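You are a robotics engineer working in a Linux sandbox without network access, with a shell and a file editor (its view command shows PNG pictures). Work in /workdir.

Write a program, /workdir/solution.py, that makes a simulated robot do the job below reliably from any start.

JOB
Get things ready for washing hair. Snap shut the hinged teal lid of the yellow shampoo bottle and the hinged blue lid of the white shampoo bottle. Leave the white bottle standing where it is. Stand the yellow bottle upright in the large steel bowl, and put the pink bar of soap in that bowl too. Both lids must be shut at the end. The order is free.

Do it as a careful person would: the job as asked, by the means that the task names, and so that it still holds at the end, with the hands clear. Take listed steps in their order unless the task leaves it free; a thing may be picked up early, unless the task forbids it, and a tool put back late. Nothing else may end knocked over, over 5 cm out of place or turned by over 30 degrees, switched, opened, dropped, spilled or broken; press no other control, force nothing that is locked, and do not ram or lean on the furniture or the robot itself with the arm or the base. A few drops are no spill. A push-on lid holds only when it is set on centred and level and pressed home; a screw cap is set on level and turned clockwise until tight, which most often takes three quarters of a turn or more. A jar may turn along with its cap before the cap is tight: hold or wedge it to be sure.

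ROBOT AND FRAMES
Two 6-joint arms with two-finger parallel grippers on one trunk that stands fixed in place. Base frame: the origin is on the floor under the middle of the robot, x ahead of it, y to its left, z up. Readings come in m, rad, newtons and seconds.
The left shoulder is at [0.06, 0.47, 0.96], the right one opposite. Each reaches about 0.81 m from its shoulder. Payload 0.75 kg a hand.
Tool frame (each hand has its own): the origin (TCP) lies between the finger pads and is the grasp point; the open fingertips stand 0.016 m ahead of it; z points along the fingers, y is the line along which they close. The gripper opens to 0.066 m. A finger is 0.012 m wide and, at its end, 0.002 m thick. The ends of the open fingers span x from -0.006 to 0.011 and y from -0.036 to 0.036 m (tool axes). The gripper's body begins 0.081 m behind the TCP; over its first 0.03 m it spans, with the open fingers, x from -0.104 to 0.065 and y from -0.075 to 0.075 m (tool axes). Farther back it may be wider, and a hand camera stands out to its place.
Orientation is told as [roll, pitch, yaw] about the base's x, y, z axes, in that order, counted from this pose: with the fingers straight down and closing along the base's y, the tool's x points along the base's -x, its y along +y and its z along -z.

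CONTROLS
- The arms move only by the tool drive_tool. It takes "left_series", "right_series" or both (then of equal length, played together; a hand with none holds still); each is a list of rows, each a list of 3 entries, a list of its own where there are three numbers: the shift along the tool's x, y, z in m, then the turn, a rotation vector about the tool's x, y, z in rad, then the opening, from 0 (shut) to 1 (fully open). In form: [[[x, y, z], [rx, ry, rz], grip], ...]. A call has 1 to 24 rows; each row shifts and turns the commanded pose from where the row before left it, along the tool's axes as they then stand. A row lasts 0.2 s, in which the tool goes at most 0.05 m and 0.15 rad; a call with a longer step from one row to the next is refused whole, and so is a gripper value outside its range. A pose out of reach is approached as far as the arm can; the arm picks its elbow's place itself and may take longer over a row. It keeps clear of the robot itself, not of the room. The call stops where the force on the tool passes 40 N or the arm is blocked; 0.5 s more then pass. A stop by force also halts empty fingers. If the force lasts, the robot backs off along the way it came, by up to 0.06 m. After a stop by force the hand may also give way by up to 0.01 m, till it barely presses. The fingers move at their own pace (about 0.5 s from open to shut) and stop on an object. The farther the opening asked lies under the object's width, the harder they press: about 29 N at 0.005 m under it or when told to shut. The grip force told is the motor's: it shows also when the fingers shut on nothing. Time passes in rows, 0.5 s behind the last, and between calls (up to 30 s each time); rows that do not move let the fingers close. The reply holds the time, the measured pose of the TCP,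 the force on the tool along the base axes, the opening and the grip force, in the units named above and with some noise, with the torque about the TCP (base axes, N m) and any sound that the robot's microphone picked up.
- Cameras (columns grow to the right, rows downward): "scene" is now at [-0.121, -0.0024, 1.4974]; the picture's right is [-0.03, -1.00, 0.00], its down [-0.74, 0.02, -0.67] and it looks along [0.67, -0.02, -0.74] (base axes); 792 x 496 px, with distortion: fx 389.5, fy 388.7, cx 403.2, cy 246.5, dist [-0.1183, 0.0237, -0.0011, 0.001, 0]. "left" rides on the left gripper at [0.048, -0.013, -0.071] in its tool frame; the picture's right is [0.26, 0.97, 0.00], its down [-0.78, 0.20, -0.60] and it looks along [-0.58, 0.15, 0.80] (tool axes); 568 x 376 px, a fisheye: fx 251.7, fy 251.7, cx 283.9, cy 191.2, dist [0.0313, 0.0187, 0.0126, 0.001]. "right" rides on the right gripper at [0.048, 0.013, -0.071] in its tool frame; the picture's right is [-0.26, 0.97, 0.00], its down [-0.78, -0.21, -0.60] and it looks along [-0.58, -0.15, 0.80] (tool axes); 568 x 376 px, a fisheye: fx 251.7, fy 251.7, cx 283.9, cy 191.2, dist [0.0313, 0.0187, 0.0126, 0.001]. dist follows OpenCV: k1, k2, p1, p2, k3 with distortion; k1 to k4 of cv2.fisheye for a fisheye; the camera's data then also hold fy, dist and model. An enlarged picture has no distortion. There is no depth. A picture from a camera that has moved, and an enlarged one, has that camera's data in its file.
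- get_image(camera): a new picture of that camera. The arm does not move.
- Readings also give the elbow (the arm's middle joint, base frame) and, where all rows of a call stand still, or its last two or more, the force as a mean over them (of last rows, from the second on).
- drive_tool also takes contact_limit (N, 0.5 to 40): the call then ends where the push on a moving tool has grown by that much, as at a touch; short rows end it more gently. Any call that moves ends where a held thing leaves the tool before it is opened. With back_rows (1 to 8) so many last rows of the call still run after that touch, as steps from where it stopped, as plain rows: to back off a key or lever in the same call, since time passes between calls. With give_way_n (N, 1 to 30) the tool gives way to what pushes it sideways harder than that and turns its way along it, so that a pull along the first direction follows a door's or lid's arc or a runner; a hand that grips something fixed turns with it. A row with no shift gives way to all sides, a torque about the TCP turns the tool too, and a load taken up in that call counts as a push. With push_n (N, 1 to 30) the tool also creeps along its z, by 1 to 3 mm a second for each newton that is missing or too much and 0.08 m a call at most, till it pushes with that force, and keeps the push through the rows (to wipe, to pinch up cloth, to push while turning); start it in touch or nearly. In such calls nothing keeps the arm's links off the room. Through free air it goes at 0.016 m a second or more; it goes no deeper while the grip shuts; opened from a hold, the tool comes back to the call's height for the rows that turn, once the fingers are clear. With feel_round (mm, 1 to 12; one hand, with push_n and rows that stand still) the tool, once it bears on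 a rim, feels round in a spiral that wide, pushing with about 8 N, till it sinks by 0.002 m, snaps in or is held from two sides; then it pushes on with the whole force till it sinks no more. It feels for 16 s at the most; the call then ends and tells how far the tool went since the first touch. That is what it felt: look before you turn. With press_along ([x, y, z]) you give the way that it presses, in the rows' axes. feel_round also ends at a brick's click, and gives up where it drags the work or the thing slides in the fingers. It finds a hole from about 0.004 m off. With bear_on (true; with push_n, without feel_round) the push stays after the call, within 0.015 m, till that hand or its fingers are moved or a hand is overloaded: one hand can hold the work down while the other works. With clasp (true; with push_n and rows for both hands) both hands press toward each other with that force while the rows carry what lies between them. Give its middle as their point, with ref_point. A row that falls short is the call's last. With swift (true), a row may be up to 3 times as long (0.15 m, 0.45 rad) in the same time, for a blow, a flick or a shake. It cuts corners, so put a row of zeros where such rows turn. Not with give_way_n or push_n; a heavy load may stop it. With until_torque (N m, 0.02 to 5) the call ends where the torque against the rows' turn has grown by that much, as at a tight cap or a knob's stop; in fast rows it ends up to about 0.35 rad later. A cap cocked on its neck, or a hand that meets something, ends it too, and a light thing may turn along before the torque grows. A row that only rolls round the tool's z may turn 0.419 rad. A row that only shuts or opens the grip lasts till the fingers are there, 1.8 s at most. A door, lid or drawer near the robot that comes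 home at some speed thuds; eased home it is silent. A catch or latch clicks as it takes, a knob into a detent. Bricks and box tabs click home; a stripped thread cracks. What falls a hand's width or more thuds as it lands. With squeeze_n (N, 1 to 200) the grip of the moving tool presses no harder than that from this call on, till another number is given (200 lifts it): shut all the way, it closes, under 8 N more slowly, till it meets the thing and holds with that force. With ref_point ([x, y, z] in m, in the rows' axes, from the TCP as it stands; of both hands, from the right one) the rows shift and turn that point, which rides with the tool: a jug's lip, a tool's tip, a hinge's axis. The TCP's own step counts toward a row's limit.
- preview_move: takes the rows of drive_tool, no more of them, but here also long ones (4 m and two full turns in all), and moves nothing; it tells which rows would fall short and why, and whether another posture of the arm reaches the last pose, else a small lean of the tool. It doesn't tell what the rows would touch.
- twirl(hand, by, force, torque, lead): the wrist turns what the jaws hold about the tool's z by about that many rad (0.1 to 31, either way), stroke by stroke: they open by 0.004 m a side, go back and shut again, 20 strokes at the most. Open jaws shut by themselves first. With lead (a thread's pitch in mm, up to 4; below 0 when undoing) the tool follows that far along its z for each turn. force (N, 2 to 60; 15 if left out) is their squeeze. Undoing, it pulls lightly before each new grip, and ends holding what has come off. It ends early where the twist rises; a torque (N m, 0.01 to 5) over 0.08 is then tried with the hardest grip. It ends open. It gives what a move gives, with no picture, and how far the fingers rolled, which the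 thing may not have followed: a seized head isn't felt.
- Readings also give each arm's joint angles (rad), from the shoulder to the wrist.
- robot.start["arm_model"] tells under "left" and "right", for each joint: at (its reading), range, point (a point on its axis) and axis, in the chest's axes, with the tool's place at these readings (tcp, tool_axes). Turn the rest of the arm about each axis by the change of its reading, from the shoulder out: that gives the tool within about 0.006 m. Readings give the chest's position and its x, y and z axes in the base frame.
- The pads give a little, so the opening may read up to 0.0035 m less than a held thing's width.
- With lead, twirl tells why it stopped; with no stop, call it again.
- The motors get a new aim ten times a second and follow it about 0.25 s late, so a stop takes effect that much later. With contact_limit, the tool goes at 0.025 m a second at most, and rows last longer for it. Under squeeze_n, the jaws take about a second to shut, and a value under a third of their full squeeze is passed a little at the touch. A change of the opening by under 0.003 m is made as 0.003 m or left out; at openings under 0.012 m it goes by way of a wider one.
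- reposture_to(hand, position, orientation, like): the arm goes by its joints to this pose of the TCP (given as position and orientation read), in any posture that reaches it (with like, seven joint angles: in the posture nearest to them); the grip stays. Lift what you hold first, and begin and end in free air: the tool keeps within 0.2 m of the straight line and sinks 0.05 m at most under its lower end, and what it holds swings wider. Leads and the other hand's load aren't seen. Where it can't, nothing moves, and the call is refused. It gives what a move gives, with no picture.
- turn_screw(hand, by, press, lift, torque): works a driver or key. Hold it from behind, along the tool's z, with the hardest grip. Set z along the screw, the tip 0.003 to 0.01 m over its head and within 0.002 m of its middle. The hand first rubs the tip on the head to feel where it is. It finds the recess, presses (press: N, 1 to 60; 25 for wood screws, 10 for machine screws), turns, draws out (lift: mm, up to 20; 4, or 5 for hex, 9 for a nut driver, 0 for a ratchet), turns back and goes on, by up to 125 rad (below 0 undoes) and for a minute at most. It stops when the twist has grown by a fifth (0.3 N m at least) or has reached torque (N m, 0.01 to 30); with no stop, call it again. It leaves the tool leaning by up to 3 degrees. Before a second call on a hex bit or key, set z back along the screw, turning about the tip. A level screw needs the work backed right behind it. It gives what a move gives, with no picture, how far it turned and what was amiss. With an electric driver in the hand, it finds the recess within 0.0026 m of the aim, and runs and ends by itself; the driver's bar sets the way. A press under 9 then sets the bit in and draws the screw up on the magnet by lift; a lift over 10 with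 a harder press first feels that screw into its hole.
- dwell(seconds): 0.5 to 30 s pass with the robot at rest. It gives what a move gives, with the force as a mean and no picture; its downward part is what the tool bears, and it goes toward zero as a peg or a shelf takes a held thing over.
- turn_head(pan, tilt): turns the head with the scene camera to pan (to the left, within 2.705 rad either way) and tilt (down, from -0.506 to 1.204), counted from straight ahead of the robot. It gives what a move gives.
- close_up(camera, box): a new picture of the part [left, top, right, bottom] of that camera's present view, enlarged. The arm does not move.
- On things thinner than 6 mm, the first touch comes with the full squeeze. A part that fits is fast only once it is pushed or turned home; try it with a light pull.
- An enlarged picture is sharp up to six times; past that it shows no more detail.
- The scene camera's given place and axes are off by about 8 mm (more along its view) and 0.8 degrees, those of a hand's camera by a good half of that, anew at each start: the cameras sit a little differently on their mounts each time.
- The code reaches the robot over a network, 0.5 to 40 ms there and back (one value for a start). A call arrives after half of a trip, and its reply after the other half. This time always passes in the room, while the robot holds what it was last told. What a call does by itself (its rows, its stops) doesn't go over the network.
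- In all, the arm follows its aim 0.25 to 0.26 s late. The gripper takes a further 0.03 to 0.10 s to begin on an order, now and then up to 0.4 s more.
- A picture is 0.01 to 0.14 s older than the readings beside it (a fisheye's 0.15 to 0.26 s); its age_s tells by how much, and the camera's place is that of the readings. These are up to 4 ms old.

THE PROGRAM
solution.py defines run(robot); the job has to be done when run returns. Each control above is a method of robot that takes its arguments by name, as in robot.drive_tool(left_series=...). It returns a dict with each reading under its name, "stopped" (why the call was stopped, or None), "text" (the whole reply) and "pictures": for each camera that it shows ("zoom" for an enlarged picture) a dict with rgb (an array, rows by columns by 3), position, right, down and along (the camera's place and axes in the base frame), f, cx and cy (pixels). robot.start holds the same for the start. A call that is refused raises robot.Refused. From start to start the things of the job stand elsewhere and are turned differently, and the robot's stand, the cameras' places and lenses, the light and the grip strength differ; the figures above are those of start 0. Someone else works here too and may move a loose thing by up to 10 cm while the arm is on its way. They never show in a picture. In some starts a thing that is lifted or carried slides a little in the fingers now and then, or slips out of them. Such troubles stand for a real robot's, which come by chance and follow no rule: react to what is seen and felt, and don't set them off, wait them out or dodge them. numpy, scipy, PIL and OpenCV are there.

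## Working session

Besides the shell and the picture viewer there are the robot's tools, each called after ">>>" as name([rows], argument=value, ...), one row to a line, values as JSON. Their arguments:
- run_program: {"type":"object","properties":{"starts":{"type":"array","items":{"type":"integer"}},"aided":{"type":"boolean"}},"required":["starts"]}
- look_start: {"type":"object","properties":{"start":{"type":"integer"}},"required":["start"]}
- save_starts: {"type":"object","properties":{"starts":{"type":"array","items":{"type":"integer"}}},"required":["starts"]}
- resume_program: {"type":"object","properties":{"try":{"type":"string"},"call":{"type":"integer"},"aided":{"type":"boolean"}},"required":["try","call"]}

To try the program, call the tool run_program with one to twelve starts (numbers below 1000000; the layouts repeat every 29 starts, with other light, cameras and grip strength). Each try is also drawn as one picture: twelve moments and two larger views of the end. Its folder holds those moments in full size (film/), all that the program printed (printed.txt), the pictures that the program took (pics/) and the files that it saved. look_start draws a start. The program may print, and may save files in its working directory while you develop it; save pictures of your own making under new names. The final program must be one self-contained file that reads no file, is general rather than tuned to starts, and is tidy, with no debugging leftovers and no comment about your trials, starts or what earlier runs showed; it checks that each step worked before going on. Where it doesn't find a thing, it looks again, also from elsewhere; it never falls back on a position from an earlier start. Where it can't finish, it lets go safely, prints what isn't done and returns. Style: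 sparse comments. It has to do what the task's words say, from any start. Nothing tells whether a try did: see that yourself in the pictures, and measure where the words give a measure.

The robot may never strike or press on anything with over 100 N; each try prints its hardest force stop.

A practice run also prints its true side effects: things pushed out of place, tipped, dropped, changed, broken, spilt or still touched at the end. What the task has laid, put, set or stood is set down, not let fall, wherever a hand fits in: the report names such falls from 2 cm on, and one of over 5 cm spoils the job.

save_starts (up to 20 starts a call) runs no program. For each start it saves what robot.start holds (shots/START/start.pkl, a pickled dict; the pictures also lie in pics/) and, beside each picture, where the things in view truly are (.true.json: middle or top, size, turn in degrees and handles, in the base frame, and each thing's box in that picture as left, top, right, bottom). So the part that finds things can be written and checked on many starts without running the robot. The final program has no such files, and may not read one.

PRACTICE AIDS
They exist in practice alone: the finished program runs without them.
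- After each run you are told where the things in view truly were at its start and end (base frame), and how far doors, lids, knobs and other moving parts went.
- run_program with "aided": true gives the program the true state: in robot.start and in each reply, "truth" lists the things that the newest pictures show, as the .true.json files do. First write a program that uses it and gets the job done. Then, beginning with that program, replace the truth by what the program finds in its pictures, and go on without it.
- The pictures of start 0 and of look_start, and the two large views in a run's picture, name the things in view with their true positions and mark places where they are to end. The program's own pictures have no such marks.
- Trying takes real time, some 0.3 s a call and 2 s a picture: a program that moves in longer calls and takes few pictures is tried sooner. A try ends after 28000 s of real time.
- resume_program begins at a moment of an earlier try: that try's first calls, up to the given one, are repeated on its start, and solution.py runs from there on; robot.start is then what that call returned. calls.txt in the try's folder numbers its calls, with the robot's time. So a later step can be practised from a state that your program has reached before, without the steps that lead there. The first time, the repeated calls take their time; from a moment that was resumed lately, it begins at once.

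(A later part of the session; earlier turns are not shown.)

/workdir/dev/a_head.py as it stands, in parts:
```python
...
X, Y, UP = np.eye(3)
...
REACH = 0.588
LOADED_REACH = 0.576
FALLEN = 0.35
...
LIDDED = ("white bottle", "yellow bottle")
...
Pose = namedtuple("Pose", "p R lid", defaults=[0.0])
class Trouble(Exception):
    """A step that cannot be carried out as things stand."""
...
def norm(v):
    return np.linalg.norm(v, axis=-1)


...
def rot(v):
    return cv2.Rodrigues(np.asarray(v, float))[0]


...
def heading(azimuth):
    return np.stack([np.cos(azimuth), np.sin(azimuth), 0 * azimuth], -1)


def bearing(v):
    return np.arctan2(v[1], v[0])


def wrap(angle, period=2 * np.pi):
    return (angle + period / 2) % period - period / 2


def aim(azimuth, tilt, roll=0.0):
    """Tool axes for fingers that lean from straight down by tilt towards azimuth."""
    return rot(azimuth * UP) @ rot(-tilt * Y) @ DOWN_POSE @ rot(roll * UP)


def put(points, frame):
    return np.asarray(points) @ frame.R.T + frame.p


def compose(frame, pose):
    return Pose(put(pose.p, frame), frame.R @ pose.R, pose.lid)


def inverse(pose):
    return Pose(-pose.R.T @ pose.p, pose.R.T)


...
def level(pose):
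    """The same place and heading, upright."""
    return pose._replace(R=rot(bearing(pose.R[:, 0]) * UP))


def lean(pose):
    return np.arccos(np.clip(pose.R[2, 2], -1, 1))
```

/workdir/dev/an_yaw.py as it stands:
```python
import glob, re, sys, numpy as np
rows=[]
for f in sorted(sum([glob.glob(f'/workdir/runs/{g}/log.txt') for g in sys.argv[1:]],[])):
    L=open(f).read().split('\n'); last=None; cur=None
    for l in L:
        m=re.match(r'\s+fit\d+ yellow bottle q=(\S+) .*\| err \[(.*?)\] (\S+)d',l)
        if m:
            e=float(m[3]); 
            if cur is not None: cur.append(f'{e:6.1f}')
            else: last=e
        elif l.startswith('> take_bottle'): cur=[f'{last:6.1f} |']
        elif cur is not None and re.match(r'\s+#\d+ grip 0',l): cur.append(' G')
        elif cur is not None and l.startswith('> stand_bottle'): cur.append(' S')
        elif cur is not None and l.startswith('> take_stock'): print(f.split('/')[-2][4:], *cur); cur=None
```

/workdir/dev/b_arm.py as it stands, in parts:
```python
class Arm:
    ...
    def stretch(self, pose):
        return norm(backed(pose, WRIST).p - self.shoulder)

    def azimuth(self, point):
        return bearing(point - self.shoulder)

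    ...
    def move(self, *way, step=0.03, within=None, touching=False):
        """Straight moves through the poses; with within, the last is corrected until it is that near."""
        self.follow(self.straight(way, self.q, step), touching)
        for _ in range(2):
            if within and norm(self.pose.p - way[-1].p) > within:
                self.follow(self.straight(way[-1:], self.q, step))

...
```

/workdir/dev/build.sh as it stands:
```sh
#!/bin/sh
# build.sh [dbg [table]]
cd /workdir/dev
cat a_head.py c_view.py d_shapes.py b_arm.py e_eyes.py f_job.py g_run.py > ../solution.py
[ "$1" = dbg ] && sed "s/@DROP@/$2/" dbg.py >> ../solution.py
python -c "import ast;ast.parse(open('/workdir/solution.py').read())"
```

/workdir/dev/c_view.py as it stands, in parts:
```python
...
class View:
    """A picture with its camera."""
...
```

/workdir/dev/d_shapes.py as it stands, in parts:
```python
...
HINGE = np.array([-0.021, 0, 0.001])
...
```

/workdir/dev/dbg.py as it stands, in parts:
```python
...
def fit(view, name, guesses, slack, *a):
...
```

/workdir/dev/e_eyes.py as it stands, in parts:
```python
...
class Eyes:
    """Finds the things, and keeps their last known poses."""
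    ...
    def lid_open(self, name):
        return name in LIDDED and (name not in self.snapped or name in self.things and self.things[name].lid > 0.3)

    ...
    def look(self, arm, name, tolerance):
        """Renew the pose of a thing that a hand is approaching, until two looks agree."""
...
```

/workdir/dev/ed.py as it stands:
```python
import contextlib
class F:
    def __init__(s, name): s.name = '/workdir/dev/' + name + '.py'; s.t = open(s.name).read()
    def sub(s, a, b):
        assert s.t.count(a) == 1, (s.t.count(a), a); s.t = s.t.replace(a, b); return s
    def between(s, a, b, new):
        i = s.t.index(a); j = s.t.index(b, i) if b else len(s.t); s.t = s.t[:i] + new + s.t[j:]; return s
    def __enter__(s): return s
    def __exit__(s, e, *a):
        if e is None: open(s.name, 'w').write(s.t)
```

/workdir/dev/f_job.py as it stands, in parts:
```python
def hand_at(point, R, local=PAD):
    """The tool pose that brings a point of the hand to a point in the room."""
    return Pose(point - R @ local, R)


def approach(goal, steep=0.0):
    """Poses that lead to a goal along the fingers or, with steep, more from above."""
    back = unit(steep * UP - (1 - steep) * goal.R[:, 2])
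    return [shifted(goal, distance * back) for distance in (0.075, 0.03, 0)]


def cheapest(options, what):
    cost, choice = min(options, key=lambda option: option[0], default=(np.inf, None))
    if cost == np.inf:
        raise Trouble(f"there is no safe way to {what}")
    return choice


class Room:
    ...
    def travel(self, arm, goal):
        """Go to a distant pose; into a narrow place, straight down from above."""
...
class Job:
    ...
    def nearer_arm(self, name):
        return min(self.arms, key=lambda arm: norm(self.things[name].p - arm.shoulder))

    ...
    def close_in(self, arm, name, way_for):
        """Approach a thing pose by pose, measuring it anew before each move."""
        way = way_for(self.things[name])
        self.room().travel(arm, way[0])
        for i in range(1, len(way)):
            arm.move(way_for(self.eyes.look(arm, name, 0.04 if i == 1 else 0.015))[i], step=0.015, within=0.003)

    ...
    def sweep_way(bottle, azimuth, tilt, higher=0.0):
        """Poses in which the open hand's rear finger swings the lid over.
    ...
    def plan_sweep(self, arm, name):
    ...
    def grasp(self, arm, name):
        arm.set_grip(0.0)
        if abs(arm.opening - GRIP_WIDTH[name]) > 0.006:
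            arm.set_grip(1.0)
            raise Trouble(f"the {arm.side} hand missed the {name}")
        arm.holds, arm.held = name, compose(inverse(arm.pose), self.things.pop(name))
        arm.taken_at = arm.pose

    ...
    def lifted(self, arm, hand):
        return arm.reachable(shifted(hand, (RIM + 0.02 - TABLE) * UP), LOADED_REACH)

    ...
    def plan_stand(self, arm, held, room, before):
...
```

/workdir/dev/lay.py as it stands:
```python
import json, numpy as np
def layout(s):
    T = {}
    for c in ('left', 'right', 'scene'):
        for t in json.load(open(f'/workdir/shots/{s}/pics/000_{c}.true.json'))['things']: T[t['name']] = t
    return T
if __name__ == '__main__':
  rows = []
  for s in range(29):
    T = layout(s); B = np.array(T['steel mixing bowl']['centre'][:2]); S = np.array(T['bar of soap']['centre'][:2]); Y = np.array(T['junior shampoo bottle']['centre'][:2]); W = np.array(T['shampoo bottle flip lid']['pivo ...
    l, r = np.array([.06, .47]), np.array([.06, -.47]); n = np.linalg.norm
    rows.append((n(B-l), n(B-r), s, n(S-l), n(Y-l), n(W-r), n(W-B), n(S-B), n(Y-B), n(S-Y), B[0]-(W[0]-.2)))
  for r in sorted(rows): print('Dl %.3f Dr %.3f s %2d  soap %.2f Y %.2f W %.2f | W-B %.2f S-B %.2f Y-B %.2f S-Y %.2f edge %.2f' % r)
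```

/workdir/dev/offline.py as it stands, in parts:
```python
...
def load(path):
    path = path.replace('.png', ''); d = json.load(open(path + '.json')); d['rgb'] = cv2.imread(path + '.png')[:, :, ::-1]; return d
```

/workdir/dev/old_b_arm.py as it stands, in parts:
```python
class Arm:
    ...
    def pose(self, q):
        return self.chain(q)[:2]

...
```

```bash
cd /workdir/dev
cat offline.py; cat an_lid.py | head -30; cat c_view.py | sed -n 1,40p
```

```text
import sys, pickle, time, types
sys.path.insert(0, '/workdir/dev')
for f in ('a_head', 'c_view', 'd_shapes', 'b_arm', 'e_eyes', 'f_job'): exec(open(f'/workdir/dev/{f}.py').read())
from lay import layout
np.set_printoptions(precision=3, suppress=True, linewidth=220)
def make(s):
    st = pickle.load(open(f'/workdir/shots/{s}/start.pkl', 'rb')); st['pictures'] = {}
    job = Job(types.SimpleNamespace(start=st)); T = layout(s)
    Yb, S = T['junior shampoo bottle'], T['bar of soap']
    job.things.update({'bowl': Pose(np.r_[T['steel mixing bowl']['centre'][:2], RIM], np.eye(3)),
        'white bottle': Pose(np.array(T['shampoo bottle flip lid']['pivot']) + [.021, 0, -.001], np.eye(3), 1.75),
        'yellow bottle': Pose(np.r_[Yb['centre'][:2], 1.045], rot(np.radians(Yb['yaw'] - 90) * UP), 1.92),
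        'soap': Pose(np.array(S['centre']), rot(np.radians(S['yaw']) * UP))})
    return job
import json, glob
def load(path):
    path = path.replace('.png', ''); d = json.load(open(path + '.json')); d['rgb'] = cv2.imread(path + '.png')[:, :, ::-1]; return d
import sys, glob, re, numpy as np, collections
# error of the lid angle in the hand's fits, per step and bottle
for pat in sys.argv[1:]:
    D = collections.defaultdict(list)
    for f in sorted(glob.glob('/workdir/runs/' + pat + '/log.txt')):
        step = None
        for l in open(f):
            m = re.match(r'> (sweep|press|take_stock|take_bottle|stand_bottle|take_soap)', l)
            if m: step = m.group(1)
            m = re.search(r'fit(\d+) (\w+) bottle q=([\d.]+).*up \[([^]]*)\] lid (\d+).*err \[([^]]*)\] (-?[\d.]+)d lid (-?[\d.]+)', l)
            if m and step in ('sweep', 'press'):
                D[step, m.group(2)].append([float(m.group(5)) - float(m.group(8)), np.hypot(*map(float, m.group(4).split())), float(m.group(3)), abs(float(m.group(7)))])
    print(pat)
    for k, v in sorted(D.items()):
        v = np.array(v); print('  ', k, len(v), 'lid err p5/50/95/max', np.percentile(v[:, 0], [5, 50, 95, 100]).round(0), 'lean p50/95', np.percentile(v[:, 1], [50, 95]).round(1), 'q p5', np.percentile(v[:, 2], 5).round(2), 'yaw p95', np.percentile(v[:, 3], 95).round(0))
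# Hue range in degrees, least saturation and least brightness, after white balance.
COLOURS = {"yellow": (38, 62, 0.45, 0.10), "teal": (158, 202, 0.20, 0.045),
           "blue": (210, 235, 0.33, 0.10), "pink": (322, 358, 0.17, 0.10)}


class View:
    """A picture with its camera."""

    def __init__(self, picture, shift=0.0, bowl=None):
        self.bowl = bowl
        self.position = np.array(picture["position"], float) + shift
        self.axes = Rotation.from_matrix([picture[k] for k in ("right", "down", "along")]).as_matrix()
        f = picture["f"]
        self.K = np.array([[f, 0, picture["cx"]], [0, picture.get("fy", f), picture["cy"]], [0, 0, 1]], float)
        self.dist = np.array(picture.get("dist", np.zeros(5)), float)
        self.fisheye = picture.get("model") == "fisheye"
        rgb = cv2.GaussianBlur(picture["rgb"].astype(np.float32) / 255, (0, 0), 0.8)
        self.size = np.array(rgb.shape[1::-1])
        top, low = rgb.max(2), rgb.min(2)
        grey = rgb[(top > 0.25) & (top < 0.97) & (low > 0.72 * top)]
        cast = np.median(grey / grey.mean(1, keepdims=True), 0) if len(grey) > 500 else np.ones(3)
        self.rgb = rgb / cast.astype(np.float32)
        self.hsv = cv2.cvtColor(self.rgb, cv2.COLOR_RGB2HSV)

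    def project(self, points):
        x, y, z = np.moveaxis((points - self.position) @ self.axes.T, -1, 0)
        k = self.dist
        if self.fisheye:
            r = np.hypot(x, y) + 1e-9
            t = np.arctan2(r, z)
            gain = t * np.polyval([k[3], k[2], k[1], k[0], 1], t * t) / r
            u, v = x * gain, y * gain
        else:
            x, y = x / np.maximum(z, 1e-3), y / np.maximum(z, 1e-3)
            r2 = x * x + y * y
            gain = np.polyval([k[4], k[1], k[0], 1], r2) + 2 * k[2] * y + 2 * k[3] * x
            u, v = x * gain + k[3] * r2, y * gain + k[2] * r2
        return np.stack([u, v], -1) * np.diag(self.K)[:2] + self.K[:2, 2]

    def rays(self, pixels):
```

```bash
cd /workdir/dev; cat > t_yaw.py <<'E'
from offline import *
import collections
from multiprocessing import Pool
def one(f):
    d = pickle.load(open(f, 'rb'))
    if d['name'] != 'yellow bottle' or d['slack'][6] > .1 or not d['truth'] or (d['tilt'] or 0) > 8: return None
    v = View.__new__(View); vars(v).update(d['view']); v.rgb = v.rgb.astype(np.float32); v.hsv = cv2.cvtColor(v.rgb, cv2.COLOR_RGB2HSV); v.bowl = None
    g = Pose(*d['guesses'][0]); tp = d['truth']
    old, qo = fit(v, d['name'], [g], d['slack'])
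    dy = wrap(tp[1] - bearing(g.R[:, 0]), np.pi) + np.random.default_rng(len(f) + int(f[-6:-4])).normal(0, .04)
    g2 = g._replace(R=rot(dy * UP) @ g.R); s = d['slack'].copy(); s[5] = .005
    new, qn = fit(v, d['name'], [g2], s)
    if old is None or new is None: return None
    up = lambda p: np.degrees(p.R[:2, 2])
    return tuple(d['callers'][:3]), f, qo, qn, *((old.p - tp[0]) * 1e3), *((new.p - tp[0]) * 1e3), norm(new.p - old.p) * 1e3, norm(up(old)), norm(up(new))
fs = sorted(sum([glob.glob(f'/workdir/runs/{g}/fit*.pkl') for g in sys.argv[1:]], []))
R = [r for r in Pool(4).map(one, fs) if r]
D = collections.defaultdict(list)
for r in R: D[r[0]].append(r[2:])
for k, v in D.items():
    v = np.array(v); print(k, len(v), '\n  q old p0/5/50', np.percentile(v[:, 0], [0, 5, 50]).round(2), 'new', np.percentile(v[:, 1], [0, 5, 50]).round(2), 'xy err rms', np.sqrt((v[:, 2:4] ** 2).sum(1).mean()).round(1), np.sqrt((v[:, 5:7] ** 2).sum(1).mean()).round(1), 'shift p50/95/max', np.percentile(v[:, 8], [50, 95, 100]).round(1), 'lean p50/95 old', np.percentile(v[:, 9], [50, 95]).round(1), 'new', np.percentile(v[:, 10], [50, 95]).round(1))
E
nproc; OMP_NUM_THREADS=1 python t_yaw.py '034*' '042*' '043*'
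```

```text
2
('measure', 'sight', 'look') 110 
  q old p0/5/50 [0.71 0.79 0.92] new [0.7  0.8  0.92] xy err rms 8.7 8.6 shift p50/95/max [0.6 2.6 5.7] lean p50/95 old [3.6 7.4] new [3.9 7. ]
('measure', 'check_hold', 'take_bottle') 33 
  q old p0/5/50 [0.62 0.65 0.88] new [0.64 0.66 0.84] xy err rms 8.6 8.4 shift p50/95/max [0.5 2.3 2.8] lean p50/95 old [4.4 7.3] new [4.3 7.8]
('measure', 'check_hold', 'stand_bottle') 29 
  q old p0/5/50 [0.61 0.64 0.8 ] new [0.52 0.61 0.77] xy err rms 7.1 7.0 shift p50/95/max [0.9 3.1 6. ] lean p50/95 old [2.1 9.7] new [2.4 9.3]
('measure', 'undo_turn', 'stand_bottle') 31 
  q old p0/5/50 [0.48 0.6  0.77] new [0.43 0.51 0.76] xy err rms 8.3 8.6 shift p50/95/max [0.9 4.4 5.2] lean p50/95 old [3.3 9.2] new [ 3.3 10.3]
('measure', 'let_go', 'stand_bottle') 29 
  q old p0/5/50 [0.55 0.64 0.81] new [0.54 0.58 0.79] xy err rms 10.0 9.7 shift p50/95/max [0.5 2.5 6. ] lean p50/95 old [3.2 7.3] new [3.6 6.5]
('measure', 'check_hold', 'right_bottle') 1 
  q old p0/5/50 [0.75 0.75 0.75] new [0.75 0.75 0.75] xy err rms 5.5 5.5 shift p50/95/max [0.1 0.1 0.1] lean p50/95 old [20.9 20.9] new [21.6 21.6]
('measure', 'let_go', 'right_bottle') 1 
  q old p0/5/50 [0.88 0.88 0.88] new [0.87 0.87 0.87] xy err rms 6.2 6.1 shift p50/95/max [0. 0. 0.] lean p50/95 old [1.6 1.6] new [1.6 1.6]
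('measure', 'let_go', 'take_bottle') 2 
  q old p0/5/50 [0.95 0.95 0.95] new [0.94 0.94 0.94] xy err rms 9.1 8.9 shift p50/95/max [0.4 0.6 0.6] lean p50/95 old [4.  4.5] new [3.5 4.5]
```

```bash
cd /workdir/dev; sed -i 's/s\[5\] = .005/s[5] = min(s[5], float(os.environ["YS"]))/; s/^import collections/import collections, os/; s/norm(up(old)), norm(up(new))/abs(np.degrees(wrap(bearing(old.R[:, 0]) - tp[1], np.pi))), abs(np.degrees(wrap(bearing(new.R[:, 0]) - tp[1], np.pi)))/; s/lean p50\/95 old/yaw p50\/100 old/; s/\[50, 95\]/[50, 100]/g; s/Pool(4)/Pool(2)/' t_yaw.py; for y in 1 .04; do echo $y; YS=$y OMP_NUM_THREADS=1 python t_yaw.py '034*' '042*' '043*' | head -10; done
```

```text
1
('measure', 'sight', 'look') 110 
  q old p0/5/50 [0.71 0.79 0.92] new [0.71 0.79 0.92] xy err rms 8.7 8.6 shift p50/95/max [0.  0.7 3.7] yaw p50/100 old [ 2.4 32. ] new [ 2.4 12.5]
('measure', 'check_hold', 'take_bottle') 33 
  q old p0/5/50 [0.62 0.65 0.88] new [0.64 0.68 0.88] xy err rms 8.6 8.6 shift p50/95/max [0.1 1.2 2. ] yaw p50/100 old [ 2.9 46.4] new [2.7 9.2]
('measure', 'check_hold', 'stand_bottle') 29 
  q old p0/5/50 [0.61 0.64 0.8 ] new [0.61 0.65 0.79] xy err rms 7.1 6.9 shift p50/95/max [0.1 1.2 7.4] yaw p50/100 old [ 5.4 51.8] new [ 4.8 16.8]
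('measure', 'undo_turn', 'stand_bottle') 31 
  q old p0/5/50 [0.48 0.6  0.77] new [0.49 0.55 0.78] xy err rms 8.3 8.4 shift p50/95/max [0.6 2.9 4.7] yaw p50/100 old [ 4.6 54.1] new [1.4 9.3]
('measure', 'let_go', 'stand_bottle') 29 
  q old p0/5/50 [0.55 0.64 0.81] new [0.55 0.67 0.8 ] xy err rms 10.0 9.6 shift p50/95/max [0.1 1.3 9.6] yaw p50/100 old [ 4.  49.7] new [ 3.6 13.6]
.04
('measure', 'sight', 'look') 110 
  q old p0/5/50 [0.71 0.79 0.92] new [0.72 0.8  0.92] xy err rms 8.7 8.6 shift p50/95/max [0.3 1.8 3.2] yaw p50/100 old [ 2.4 32. ] new [1.4 5.7]
('measure', 'check_hold', 'take_bottle') 33 
  q old p0/5/50 [0.62 0.65 0.88] new [0.62 0.67 0.85] xy err rms 8.6 8.5 shift p50/95/max [0.3 1.4 1.6] yaw p50/100 old [ 2.9 46.4] new [2.2 6.4]
('measure', 'check_hold', 'stand_bottle') 29 
  q old p0/5/50 [0.61 0.64 0.8 ] new [0.62 0.63 0.78] xy err rms 7.1 6.9 shift p50/95/max [0.3 2.3 7. ] yaw p50/100 old [ 5.4 51.8] new [2.2 6.4]
('measure', 'undo_turn', 'stand_bottle') 31 
  q old p0/5/50 [0.48 0.6  0.77] new [0.46 0.52 0.78] xy err rms 8.3 8.5 shift p50/95/max [0.6 3.7 4.7] yaw p50/100 old [ 4.6 54.1] new [1.  5.5]
('measure', 'let_go', 'stand_bottle') 29 
  q old p0/5/50 [0.55 0.64 0.81] new [0.54 0.59 0.79] xy err rms 10.0 9.6 shift p50/95/max [0.3 2.2 6.4] yaw p50/100 old [ 4.  49.7] new [1.9 6.5]
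```

```bash
cd /workdir/dev; grep -c "plan=tuple" f_job.py; cat > /tmp/e.py <<'E'
from ed import F
with F('e_eyes') as f:
    f.sub('''            raise Trouble(f"the {arm.side} hand does not see the {name}")
        return pose
''', '''            raise Trouble(f"the {arm.side} hand does not see the {name}")
        if name in LIDDED and not self.lid_open(name) and lean(expected) < FALLEN:
            # From close by, a shut bottle's outline does not tell its heading.
            return pose._replace(R=pose.R @ rot((bearing(expected.R[:, 0]) - bearing(pose.R[:, 0])) * UP))
        return pose
''')
with F('f_job') as f:
    f.between('    def close_in(', '    # The lids', '''    def close_in(self, arm, name, way_for, plan=tuple):
        """Drive through the first three poses of a way to a thing, measuring it before each move; returns the way."""
        for _ in range(2):
            choice = plan()
            self.room().travel(arm, way_for(self.things[name], *choice)[0])
            way = way_for(self.eyes.look(arm, name, 0.04), *choice)
            if max(map(arm.stretch, way)) < REACH + 0.008:
                break
        arm.move(way[1], step=0.015, within=0.003)
        way = way_for(self.eyes.look(arm, name, 0.015), *choice)
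        arm.move(way[2], step=0.015, within=0.003)
        return way

''')
    f.sub('''        return [hand_at(put(HINGE + [ahead, near_edge, height + higher], bottle) + past, R, corner)
                for ahead, height in ((-0.032, 0.007), (-0.008, 0.03), (0, 0.033), (0.008, 0.032), (0.017, 0.027),
                                      (0.026, 0.021))]
''', '''        way = [hand_at(put(HINGE + [ahead, near_edge, height + higher], bottle) + past, R, corner)
               for ahead, height in ((-0.032, 0.007), (-0.008, 0.03), (0, 0.033), (0.008, 0.032), (0.017, 0.027),
                                     (0.026, 0.021))]
        return approach(way[0]) + way[1:]
''')
    f.sub('lid_open.cost(arm, approach(way[0]), 0.004) + lid_shut.cost(arm, way, 0.003)', 'lid_open.cost(arm, way[:3], 0.004) + lid_shut.cost(arm, way[2:], 0.003)')
    f.sub('''        plan = self.plan_sweep(arm, name) + ((0, 0.004, -0.004)[self.attempt % 3],)
        self.close_in(arm, name, lambda bottle: approach(self.sweep_way(bottle, *plan)[0]))
''', '''        way_for = partial(self.sweep_way, higher=(0, 0.004, -0.004)[self.attempt % 3])
        way = self.close_in(arm, name, way_for, partial(self.plan_sweep, arm, name))[2:]
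''')
    f.sub('''        way = self.sweep_way(self.things[name], *plan)
''', '')
    f.sub('range(int((0.07 + 0.01 * self.attempt) / step))', 'range(int(0.1 / step))')
    f.sub('''    def plan_soap(self, arm):
''', '''    @staticmethod
    def soap_way(soap, grasp, steep):
        return approach(compose(level(soap), grasp), steep)

    def plan_soap(self, arm):
''')
    f.sub('soap, room, options = level(self.things["soap"]), self.room("soap"), []', 'soap, room, options = self.things["soap"], self.room("soap"), []')
    f.sub('room.cost(arm, approach(compose(soap, choice), steep), 0.006)', 'room.cost(arm, self.soap_way(soap, choice, steep), 0.006)')
    f.sub('''        grasp, steep = self.plan_soap(arm)
        self.close_in(arm, "soap", lambda soap: approach(compose(level(soap), grasp), steep))
        self.grasp(arm, "soap")
        arm.move(approach(arm.pose, steep)[0], step=0.015)
''', '''        way = self.close_in(arm, "soap", self.soap_way, partial(self.plan_soap, arm))
        self.grasp(arm, "soap")
        arm.move(way[0], step=0.015)
''')
    f.between('    def plan_bottle(', '        # The cap\'s known height', '''    @staticmethod
    def bottle_way(bottle, azimuth, tilt):
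        return approach(hand_at(bottle.p - 0.006 * UP, aim(azimuth, tilt)))

    def plan_bottle(self, arm):
        """The grasp of the cap that lets the bottle end broadside to the soap."""
        bottle, room, options = level(self.things["yellow bottle"]), self.room("yellow bottle"), []
        for swing, tilt in product(np.radians(np.arange(-90, 91, 15)), np.radians([56, 63, 70, 77])):
            choice = arm.azimuth(bottle.p) + swing, tilt
            way = self.bottle_way(bottle, *choice)
            before = way + [self.lifted(arm, way[-1])]
            if room.cost(arm, before, 0.012) < np.inf:
                strain = max(0, arm.stretch(way[-1]) - LOADED_REACH + 0.005)
                cost = self.plan_stand(arm, compose(inverse(way[-1]), bottle), room, before)[0]
                options.append((cost + 0.15 * swing ** 2 + 80 * strain, choice))
        return cheapest(options, "take the yellow bottle")

    def take_bottle(self):
        arm = self.nearer_arm("yellow bottle")
        self.close_in(arm, "yellow bottle", self.bottle_way, partial(self.plan_bottle, arm))
''')
E
PYTHONPATH=. python /tmp/e.py && ./build.sh dbg; grep -n "def take_bottle" -A16 f_job.py; grep -n "def sweep(" -A20 f_job.py
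```

```text
0
444:    def take_bottle(self):
445-        arm = self.nearer_arm("yellow bottle")
446-        self.close_in(arm, "yellow bottle", self.bottle_way, partial(self.plan_bottle, arm))
447-        # The cap's known height shows how far this arm hangs under its readings.
448-        arm.sag = 0.4 * (self.things["yellow bottle"].p[2] - TABLE - BOTTLE_HEIGHT)
449-        self.grasp(arm, "yellow bottle")
450-        arm.move(arm.reachable(shifted(arm.taken_at, 0.02 * UP)), step=0.008)
451-        self.check_hold(arm)
452-        if inverse(arm.held).p[2] > 0.002:
453-            arm.settle(0.03)
454-            self.let_go(arm)
455-            raise Trouble("the yellow bottle slid down in the fingers")
456-        arm.move(self.lifted(arm, arm.taken_at), step=0.015)
457-        self.stand_bottle(arm)
458-
459-    def undo_turn(self, arm, seen, goal):
460-        """Make up for a turn that the bowl's wall or the soap has given the bottle in the fingers."""
156:    def sweep(self, arm, name):
157-        way_for = partial(self.sweep_way, higher=(0, 0.004, -0.004)[self.attempt % 3])
158-        way = self.close_in(arm, name, way_for, partial(self.plan_sweep, arm, name))[2:]
159-        if self.things[name].lid < 0.6:
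160-            raise Trouble(f"the {name}'s lid has swung over already")
161-        self.eyes.snapped.discard(name)
162-        self.eyes.swung.add(name)
163-        arm.move(*way[1:4], step=0.007 * (1 + self.attempt), touching=True)
164-        midway = self.eyes.sight(arm, name)
165-        tipping = norm((midway.p - self.things[name].p)[:2]) > 0.008
166-        if midway.lid > (1.15 if tipping else 1.4):
167-            arm.move(*way[2::-1], step=0.006)
168-            raise Trouble(f"the {name}'s lid does not follow the finger")
169-        arm.move(*way[4:], step=0.007)
170-        arm.move(shifted(backed(arm.pose, 0.025), 0.03 * UP))
171-        self.things[name] = self.things[name]._replace(lid=0.3)
172-
173-    @staticmethod
174-    def press_way(bottle, R, lever):
175-        ready, touch = [hand_at(put(HINGE + [ahead, 0, height], level(bottle)), R, np.array([0.009, 0, 0.016]))
176-                        for ahead, height in ((0.026, 0.032), (lever, 0.016))]
```

>>> run_program(starts=[192,236,167,221,265,203,204,205,206,208], aided=true)

```text
start 192: the program ran to its end; ended at 196 s after 155 calls; force stops 0; side effects: none; picture: runs/045_start192/film.png
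truly, at the start (base frame, m): shampoo bottle flip lid middle [0.602, -0.24, 1.066], turned to 100.0 degrees (shut 0.0, open 150.0); junior shampoo bottle flip lid middle [0.631, 0.308, 1.064], turned to 110.0 degrees (shut 0.0, open 150.0); junior shampoo bottle middle [0.634, 0.277, 0.947], turned 5.0 degrees; steel mixing bowl middle [0.602, -0.018, 0.912], turned 3.0 degrees; bar of soap middle [0.487, 0.325, 0.865], turned -114.0 degrees
truly, at the end (base frame, m): shampoo bottle flip lid middle [0.63, -0.24, 1.05], turned to -0.0 degrees (shut 0.0, open 150.0); junior shampoo bottle flip lid middle [0.591, 0.002, 1.054], turned to -0.0 degrees (shut 0.0, open 150.0); junior shampoo bottle middle [0.591, 0.002, 0.951], turned 44.0 degrees; steel mixing bowl middle [0.603, -0.017, 0.912], turned 3.0 degrees; bar of soap middle [0.625, -0.036, 0.869], turned 48.0 degrees
truly, parts that move: shampoo bottle flip lid turns from 0 (shut) to 150 (open) degrees: 100 at the start, -0 to 100 on the way, -0 at the end; junior shampoo bottle flip lid turns from 0 (shut) to 150 (open) degrees: 110 at the start, -0 to 110 on the way, -0 at the end; right table drawer slides from 0 (shut) to 320 (open) mm: 0 at the start, 0 to 0 on the way, 0 at the end; left bulb wall of the blue bottle slides from 0 (shut) to 4 (open) mm: -0 at the start, -0 to -0 on the way, -0 at the end; left table drawer slides from 0 (shut) to 320 (open) mm: 0 at the start, 0 to 0 on the way, 0 at the end; left bulb wall of the serum bottle slides from 0 (shut) to 4 (open) mm: -0 at the start, -0 to -0 on the way, -0 at the end; right bulb wall of the blue bottle slides from 0 (shut) to 4 (open) mm: -0 at the start, -0 to -0 on the way, -0 at the end
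Done.

start 236: the program ran to its end; ended at 215 s after 172 calls; force stops 0; side effects: none; picture: runs/045_start236/film.png
truly, at the start (base frame, m): shampoo bottle flip lid middle [0.552, -0.29, 1.066], turned to 100.0 degrees (shut 0.0, open 150.0); junior shampoo bottle flip lid middle [0.632, 0.242, 1.064], turned to 110.0 degrees (shut 0.0, open 150.0); junior shampoo bottle middle [0.62, 0.213, 0.947], turned -22.0 degrees; steel mixing bowl middle [0.535, -0.093, 0.912], turned 90.0 degrees; bar of soap middle [0.443, 0.101, 0.865], turned -104.0 degrees; shampoo bottle middle [0.58, -0.29, 0.947], turned 90.0 degrees
truly, at the end (base frame, m): shampoo bottle flip lid middle [0.581, -0.29, 1.05], turned to -0.0 degrees (shut 0.0, open 150.0); junior shampoo bottle flip lid middle [0.524, -0.069, 1.054], turned to -0.0 degrees (shut 0.0, open 150.0); junior shampoo bottle middle [0.524, -0.069, 0.951], turned 19.0 degrees; steel mixing bowl middle [0.536, -0.093, 0.912], turned 91.0 degrees; bar of soap middle [0.557, -0.114, 0.869], turned -136.0 degrees
truly, parts that move: shampoo bottle flip lid turns from 0 (shut) to 150 (open) degrees: 100 at the start, -0 to 100 on the way, -0 at the end; junior shampoo bottle flip lid turns from 0 (shut) to 150 (open) degrees: 110 at the start, -0 to 110 on the way, -0 at the end; right table drawer slides from 0 (shut) to 320 (open) mm: 0 at the start, 0 to 0 on the way, 0 at the end; right bulb wall of the blue bottle slides from 0 (shut) to 4 (open) mm: -0 at the start, -0 to -0 on the way, -0 at the end; left bulb wall of the blue bottle slides from 0 (shut) to 4 (open) mm: -0 at the start, -0 to -0 on the way, -0 at the end; left table drawer slides from 0 (shut) to 320 (open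) mm: 0 at the start, 0 to 0 on the way, 0 at the end; left bulb wall of the serum bottle slides from 0 (shut) to 4 (open) mm: -0 at the start, -0 to -0 on the way, -0 at the end
Trouble: the yellow bottle does not come down freely on the floor of the bowl
Done.

start 167: the program ran to its end; ended at 295 s after 237 calls; force stops 6, the hardest at 40 N; side effects: none; picture: runs/045_start167/film.png
truly, at the start (base frame, m): shampoo bottle flip lid middle [0.602, -0.34, 1.066], turned to 100.0 degrees (shut 0.0, open 150.0); junior shampoo bottle flip lid middle [0.546, 0.238, 1.064], turned to 110.0 degrees (shut 0.0, open 150.0); junior shampoo bottle middle [0.568, 0.26, 0.947], turned 135.0 degrees; steel mixing bowl middle [0.561, -0.099, 0.912], turned -14.0 degrees; bar of soap middle [0.49, 0.145, 0.865], turned -112.0 degrees; shampoo bottle middle [0.63, -0.34, 0.947], turned 90.0 degrees
truly, at the end (base frame, m): shampoo bottle flip lid middle [0.63, -0.34, 1.05], turned to -0.0 degrees (shut 0.0, open 150.0); junior shampoo bottle flip lid middle [0.547, -0.082, 1.054], turned to -0.0 degrees (shut 0.0, open 150.0); junior shampoo bottle middle [0.547, -0.082, 0.951], turned 33.0 degrees; steel mixing bowl middle [0.561, -0.099, 0.912], turned -14.0 degrees; bar of soap middle [0.582, -0.12, 0.869], turned 45.0 degrees
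truly, parts that move: shampoo bottle flip lid turns from 0 (shut) to 150 (open) degrees: 100 at the start, 0 to 100 on the way, -0 at the end; junior shampoo bottle flip lid turns from 0 (shut) to 150 (open) degrees: 110 at the start, -0 to 110 on the way, -0 at the end; right table drawer slides from 0 (shut) to 320 (open) mm: 0 at the start, 0 to 0 on the way, 0 at the end; left bulb wall of the blue bottle slides from 0 (shut) to 4 (open) mm: -0 at the start, -0 to -0 on the way, -0 at the end; left table drawer slides from 0 (shut) to 320 (open) mm: 0 at the start, 0 to 0 on the way, 0 at the end; left bulb wall of the serum bottle slides from 0 (shut) to 4 (open) mm: -0 at the start, -0 to -0 on the way, -0 at the end; right bulb wall of the serum bottle slides from 0 (shut) to 4 (open) mm: -0 at the start, -0 to -0 on the way, -0 at the end; right bulb wall of the blue bottle slides from 0 (shut) to 4 (open) mm: -0 at the start, -0 to -0 on the way, -0 at the end
Trouble: the soap is not where it was
Trouble: the left arm did not get there: stopped in row 5 (left hand): the force on the tool passed its limit at 40 N (the readings are from after the stop); the commanded pose is now the measured one
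Trouble: the left arm did not get there: stopped in row 7 (left hand): the held thing left the tool; the commanded pose is now the measured one
Trouble: there is no safe way to stand the yellow bottle in the bowl
Trouble: there is no safe way to stand the yellow bottle in the bowl
Trouble: there is no safe way to stand the yellow bottle in the bowl
Trouble: there is no safe way to stand the yellow bottle in the bowl
Trouble: there is no safe way to stand the yellow bottle in the bowl
Trouble: there is no safe way to stand the yellow bottle in the bowl
Done.

start 221: the program ran to its end; ended at 208 s after 155 calls; force stops 0; side effects: none; picture: runs/045_start221/film.png
truly, at the start (base frame, m): shampoo bottle flip lid middle [0.602, -0.24, 1.066], turned to 100.0 degrees (shut 0.0, open 150.0); junior shampoo bottle flip lid middle [0.631, 0.308, 1.064], turned to 110.0 degrees (shut 0.0, open 150.0); junior shampoo bottle middle [0.634, 0.277, 0.947], turned 5.0 degrees; steel mixing bowl middle [0.602, -0.018, 0.912], turned 3.0 degrees; bar of soap middle [0.487, 0.325, 0.865], turned -114.0 degrees
truly, at the end (base frame, m): shampoo bottle flip lid middle [0.63, -0.24, 1.05], turned to -0.0 degrees (shut 0.0, open 150.0); junior shampoo bottle flip lid middle [0.588, 0.001, 1.054], turned to -0.0 degrees (shut 0.0, open 150.0); junior shampoo bottle middle [0.588, 0.001, 0.951], turned 29.0 degrees; steel mixing bowl middle [0.605, -0.016, 0.912], turned 3.0 degrees; bar of soap middle [0.624, -0.038, 0.869], turned -138.0 degrees
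truly, parts that move: shampoo bottle flip lid turns from 0 (shut) to 150 (open) degrees: 100 at the start, -0 to 100 on the way, -0 at the end; junior shampoo bottle flip lid turns from 0 (shut) to 150 (open) degrees: 110 at the start, -0 to 110 on the way, -0 at the end; right table drawer slides from 0 (shut) to 320 (open) mm: 0 at the start, 0 to 0 on the way, 0 at the end; right bulb wall of the blue bottle slides from 0 (shut) to 4 (open) mm: -0 at the start, -0 to -0 on the way, -0 at the end; left table drawer slides from 0 (shut) to 320 (open) mm: 0 at the start, 0 to 0 on the way, 0 at the end; left bulb wall of the serum bottle slides from 0 (shut) to 4 (open) mm: -0 at the start, -0 to -0 on the way, -0 at the end; left bulb wall of the blue bottle slides from 0 (shut) to 4 (open) mm: -0 at the start, -0 to -0 on the way, -0 at the end
Done.

start 265: the program ran to its end; ended at 198 s after 154 calls; force stops 1, the hardest at 40 N; side effects: none; picture: runs/045_start265/film.png
truly, at the start (base frame, m): shampoo bottle flip lid middle [0.552, -0.29, 1.066], turned to 100.0 degrees (shut 0.0, open 150.0); junior shampoo bottle flip lid middle [0.632, 0.242, 1.064], turned to 110.0 degrees (shut 0.0, open 150.0); junior shampoo bottle middle [0.62, 0.213, 0.947], turned -22.0 degrees; steel mixing bowl middle [0.535, -0.093, 0.912], turned 90.0 degrees; bar of soap middle [0.443, 0.101, 0.865], turned -104.0 degrees; shampoo bottle middle [0.58, -0.29, 0.947], turned 90.0 degrees
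truly, at the end (base frame, m): shampoo bottle flip lid middle [0.58, -0.29, 1.05], turned to -0.0 degrees (shut 0.0, open 150.0); junior shampoo bottle flip lid middle [0.515, -0.076, 1.054], turned to -0.0 degrees (shut 0.0, open 150.0); junior shampoo bottle middle [0.515, -0.076, 0.951], turned 14.0 degrees; steel mixing bowl middle [0.535, -0.093, 0.912], turned 90.0 degrees; bar of soap middle [0.557, -0.114, 0.869], turned -135.0 degrees
truly, parts that move: shampoo bottle flip lid turns from 0 (shut) to 150 (open) degrees: 100 at the start, -0 to 100 on the way, -0 at the end; junior shampoo bottle flip lid turns from 0 (shut) to 150 (open) degrees: 110 at the start, -0 to 110 on the way, -0 at the end; right table drawer slides from 0 (shut) to 320 (open) mm: 0 at the start, 0 to 0 on the way, 0 at the end; left bulb wall of the blue bottle slides from 0 (shut) to 4 (open) mm: -0 at the start, -0 to -0 on the way, -0 at the end; right bulb wall of the blue bottle slides from 0 (shut) to 4 (open) mm: -0 at the start, -0 to -0 on the way, -0 at the end; left table drawer slides from 0 (shut) to 320 (open) mm: 0 at the start, 0 to 0 on the way, 0 at the end; left bulb wall of the serum bottle slides from 0 (shut) to 4 (open) mm: -0 at the start, -0 to -0 on the way, -0 at the end
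Done.

start 203: the program ran to its end; ended at 162 s after 144 calls; force stops 0; side effects: none; picture: runs/045_start203/film.png
truly, at the start (base frame, m): shampoo bottle flip lid middle [0.552, -0.24, 1.066], turned to 100.0 degrees (shut 0.0, open 150.0); junior shampoo bottle flip lid middle [0.493, 0.345, 1.064], turned to 110.0 degrees (shut 0.0, open 150.0); junior shampoo bottle middle [0.516, 0.323, 0.947], turned 46.0 degrees; steel mixing bowl middle [0.521, -0.005, 0.912], turned 83.0 degrees; bar of soap middle [0.481, 0.228, 0.865], turned -165.0 degrees; shampoo bottle middle [0.58, -0.24, 0.947], turned 90.0 degrees
truly, at the end (base frame, m): shampoo bottle flip lid middle [0.58, -0.24, 1.05], turned to -0.0 degrees (shut 0.0, open 150.0); junior shampoo bottle flip lid middle [0.52, -0.004, 1.054], turned to -0.0 degrees (shut 0.0, open 150.0); junior shampoo bottle middle [0.52, -0.004, 0.951], turned 19.0 degrees; steel mixing bowl middle [0.521, -0.005, 0.912], turned 83.0 degrees; bar of soap middle [0.452, 0.162, 0.865], turned -154.0 degrees
truly, parts that move: shampoo bottle flip lid turns from 0 (shut) to 150 (open) degrees: 100 at the start, -0 to 100 on the way, -0 at the end; junior shampoo bottle flip lid turns from 0 (shut) to 150 (open) degrees: 110 at the start, -0 to 110 on the way, -0 at the end; right table drawer slides from 0 (shut) to 320 (open) mm: 0 at the start, 0 to 0 on the way, 0 at the end; left bulb wall of the blue bottle slides from 0 (shut) to 4 (open) mm: -0 at the start, -0 to -0 on the way, -0 at the end; right bulb wall of the blue bottle slides from 0 (shut) to 4 (open) mm: -0 at the start, -0 to -0 on the way, -0 at the end; left table drawer slides from 0 (shut) to 320 (open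) mm: 0 at the start, 0 to 0 on the way, 0 at the end; left bulb wall of the serum bottle slides from 0 (shut) to 4 (open) mm: -0 at the start, -0 to -0 on the way, -0 at the end
Trouble: the soap is not where it was
Trouble: there is no safe way to take the soap
Trouble: there is no safe way to take the soap
Trouble: there is no safe way to take the soap
Trouble: there is no safe way to take the soap
Not done: put the soap in the bowl

start 204: the program ran to its end; ended at 194 s after 145 calls; force stops 0; side effects: none; picture: runs/045_start204/film.png
truly, at the start (base frame, m): shampoo bottle flip lid middle [0.552, -0.29, 1.066], turned to 100.0 degrees (shut 0.0, open 150.0); junior shampoo bottle flip lid middle [0.519, 0.195, 1.064], turned to 110.0 degrees (shut 0.0, open 150.0); junior shampoo bottle middle [0.55, 0.191, 0.947], turned 82.0 degrees; steel mixing bowl middle [0.517, -0.073, 0.912], turned -100.0 degrees; bar of soap middle [0.463, 0.258, 0.865], turned -57.0 degrees; shampoo bottle middle [0.58, -0.29, 0.947], turned 90.0 degrees
truly, at the end (base frame, m): shampoo bottle flip lid middle [0.58, -0.29, 1.05], turned to -0.0 degrees (shut 0.0, open 150.0); junior shampoo bottle flip lid middle [0.505, -0.052, 1.054], turned to -0.0 degrees (shut 0.0, open 150.0); junior shampoo bottle middle [0.505, -0.052, 0.951], turned 45.0 degrees; steel mixing bowl middle [0.517, -0.073, 0.912], turned -101.0 degrees; bar of soap middle [0.54, -0.09, 0.869], turned -131.0 degrees
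truly, parts that move: shampoo bottle flip lid turns from 0 (shut) to 150 (open) degrees: 100 at the start, -0 to 100 on the way, -0 at the end; junior shampoo bottle flip lid turns from 0 (shut) to 150 (open) degrees: 110 at the start, -0 to 110 on the way, -0 at the end; right table drawer slides from 0 (shut) to 320 (open) mm: 0 at the start, 0 to 0 on the way, 0 at the end; left bulb wall of the blue bottle slides from 0 (shut) to 4 (open) mm: -0 at the start, -0 to -0 on the way, -0 at the end; right bulb wall of the blue bottle slides from 0 (shut) to 4 (open) mm: -0 at the start, -0 to -0 on the way, -0 at the end; left table drawer slides from 0 (shut) to 320 (open) mm: 0 at the start, 0 to 0 on the way, 0 at the end
Done.

start 205: the program ran to its end; ended at 163 s after 127 calls; force stops 0; side effects: none; picture: runs/045_start205/film.png
truly, at the start (base frame, m): shampoo bottle flip lid middle [0.452, -0.29, 1.066], turned to 100.0 degrees (shut 0.0, open 150.0); junior shampoo bottle flip lid middle [0.558, 0.253, 1.064], turned to 110.0 degrees (shut 0.0, open 150.0); junior shampoo bottle middle [0.527, 0.245, 0.947], turned -76.0 degrees; steel mixing bowl middle [0.422, -0.066, 0.912], turned 176.0 degrees; bar of soap middle [0.358, 0.247, 0.865], turned -94.0 degrees; shampoo bottle middle [0.48, -0.29, 0.947], turned 90.0 degrees; bottle cap middle [0.675, 0.39, 0.94], turned -72.0 degrees; left bulb wall of the serum bottle middle [0.641, 0.663, 0.948], slid to -0.0 (shut 0.0, open 0.004); right bulb wall of the serum bottle middle [0.639, 0.667, 0.948], slid to -0.0 (shut 0.0, open 0.004)
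truly, at the end (base frame, m): shampoo bottle flip lid middle [0.48, -0.29, 1.05], turned to -0.0 degrees (shut 0.0, open 150.0); junior shampoo bottle flip lid middle [0.444, -0.051, 1.054], turned to -0.0 degrees (shut 0.0, open 150.0); junior shampoo bottle middle [0.444, -0.05, 0.951], turned -66.0 degrees; steel mixing bowl middle [0.422, -0.066, 0.912], turned 176.0 degrees; bar of soap middle [0.403, -0.081, 0.869], turned -61.0 degrees; shampoo bottle middle [0.48, -0.29, 0.947], turned 90.0 degrees
truly, parts that move: shampoo bottle flip lid turns from 0 (shut) to 150 (open) degrees: 100 at the start, -0 to 100 on the way, -0 at the end; junior shampoo bottle flip lid turns from 0 (shut) to 150 (open) degrees: 110 at the start, -0 to 110 on the way, -0 at the end; left bulb wall of the serum bottle slides from 0 (shut) to 4 (open) mm: -0 at the start, -0 to -0 on the way, -0 at the end; right bulb wall of the serum bottle slides from 0 (shut) to 4 (open) mm: -0 at the start, -0 to -0 on the way, -0 at the end; right table drawer slides from 0 (shut) to 320 (open) mm: 0 at the start, 0 to 0 on the way, 0 at the end; right bulb wall of the blue bottle slides from 0 (shut) to 4 (open) mm: -0 at the start, -0 to -0 on the way, -0 at the end; left bulb wall of the blue bottle slides from 0 (shut) to 4 (open) mm: -0 at the start, -0 to -0 on the way, -0 at the end; left table drawer slides from 0 (shut) to 320 (open) mm: 0 at the start, 0 to 0 on the way, 0 at the end
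Done.

start 206: the program ran to its end; ended at 159 s after 125 calls; force stops 0; side effects: none; picture: runs/045_start206/film.png
truly, at the start (base frame, m): shampoo bottle flip lid middle [0.552, -0.24, 1.066], turned to 100.0 degrees (shut 0.0, open 150.0); junior shampoo bottle flip lid middle [0.576, 0.337, 1.064], turned to 110.0 degrees (shut 0.0, open 150.0); junior shampoo bottle middle [0.607, 0.341, 0.947], turned 98.0 degrees; steel mixing bowl middle [0.504, -0.04, 0.912], turned -82.0 degrees; bar of soap middle [0.488, 0.311, 0.865], turned -22.0 degrees; shampoo bottle middle [0.58, -0.24, 0.947], turned 90.0 degrees
truly, at the end (base frame, m): shampoo bottle flip lid middle [0.581, -0.24, 1.05], turned to -0.0 degrees (shut 0.0, open 150.0); junior shampoo bottle flip lid middle [0.53, -0.017, 1.054], turned to -0.0 degrees (shut 0.0, open 150.0); junior shampoo bottle middle [0.529, -0.017, 0.951], turned 127.0 degrees; steel mixing bowl middle [0.504, -0.04, 0.912], turned -82.0 degrees; bar of soap middle [0.501, -0.06, 0.869], turned -41.0 degrees
truly, parts that move: shampoo bottle flip lid turns from 0 (shut) to 150 (open) degrees: 100 at the start, -0 to 100 on the way, -0 at the end; junior shampoo bottle flip lid turns from 0 (shut) to 150 (open) degrees: 110 at the start, -0 to 110 on the way, -0 at the end; right table drawer slides from 0 (shut) to 320 (open) mm: 0 at the start, 0 to 0 on the way, 0 at the end; left bulb wall of the blue bottle slides from 0 (shut) to 4 (open) mm: -0 at the start, -0 to -0 on the way, -0 at the end; right bulb wall of the blue bottle slides from 0 (shut) to 4 (open) mm: -0 at the start, -0 to -0 on the way, -0 at the end; left table drawer slides from 0 (shut) to 320 (open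) mm: 0 at the start, 0 to 0 on the way, 0 at the end; left bulb wall of the serum bottle slides from 0 (shut) to 4 (open) mm: -0 at the start, -0 to -0 on the way, -0 at the end; right bulb wall of the serum bottle slides from 0 (shut) to 4 (open) mm: -0 at the start, -0 to -0 on the way, -0 at the end
Done.

start 208: the program ran to its end; ended at 208 s after 156 calls; force stops 0; side effects: none; picture: runs/045_start208/film.png
truly, at the start (base frame, m): shampoo bottle flip lid middle [0.402, -0.44, 1.066], turned to 100.0 degrees (shut 0.0, open 150.0); junior shampoo bottle flip lid middle [0.528, 0.115, 1.064], turned to 110.0 degrees (shut 0.0, open 150.0); junior shampoo bottle middle [0.498, 0.106, 0.947], turned -73.0 degrees; steel mixing bowl middle [0.374, -0.197, 0.912], turned -106.0 degrees; bar of soap middle [0.286, 0.067, 0.865], turned -48.0 degrees; right bulb wall of the serum bottle middle [0.589, 0.517, 0.948], slid to -0.0 (shut 0.0, open 0.004); left bulb wall of the serum bottle middle [0.591, 0.512, 0.948], slid to -0.0 (shut 0.0, open 0.004); dropper middle [0.59, 0.515, 0.898], turned -70.0 degrees; shampoo bottle middle [0.43, -0.44, 0.947], turned 90.0 degrees; hair oil bottle middle [0.59, 0.515, 0.889], turned -70.0 degrees; funnel middle [0.614, -0.254, 0.963], turned -100.0 degrees; bottle cap middle [0.645, 0.415, 0.925], turned -65.0 degrees; peppermint oil bottle middle [0.645, 0.415, 0.889], turned -65.0 degrees
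truly, at the end (base frame, m): shampoo bottle flip lid middle [0.43, -0.44, 1.05], turned to -0.0 degrees (shut 0.0, open 150.0); junior shampoo bottle flip lid middle [0.358, -0.178, 1.054], turned to -0.0 degrees (shut 0.0, open 150.0); junior shampoo bottle middle [0.358, -0.178, 0.951], turned -142.0 degrees; steel mixing bowl middle [0.374, -0.197, 0.912], turned -106.0 degrees; bar of soap middle [0.397, -0.216, 0.869], turned -130.0 degrees; shampoo bottle middle [0.43, -0.44, 0.947], turned 90.0 degrees; left bulb wall of the serum bottle middle [0.591, 0.512, 0.948], slid to -0.0 (shut 0.0, open 0.004); dropper middle [0.59, 0.515, 0.898], turned -70.0 degrees
truly, parts that move: shampoo bottle flip lid turns from 0 (shut) to 150 (open) degrees: 100 at the start, -0 to 100 on the way, -0 at the end; junior shampoo bottle flip lid turns from 0 (shut) to 150 (open) degrees: 110 at the start, 0 to 110 on the way, -0 at the end; right bulb wall of the serum bottle slides from 0 (shut) to 4 (open) mm: -0 at the start, -0 to -0 on the way, -0 at the end; left bulb wall of the serum bottle slides from 0 (shut) to 4 (open) mm: -0 at the start, -0 to -0 on the way, -0 at the end; right table drawer slides from 0 (shut) to 320 (open) mm: 0 at the start, 0 to 0 on the way, 0 at the end; right bulb wall of the blue bottle slides from 0 (shut) to 4 (open) mm: -0 at the start, -0 to -0 on the way, -0 at the end; left bulb wall of the blue bottle slides from 0 (shut) to 4 (open) mm: -0 at the start, -0 to -0 on the way, -0 at the end; left table drawer slides from 0 (shut) to 320 (open) mm: 0 at the start, 0 to 0 on the way, 0 at the end
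Done.
```

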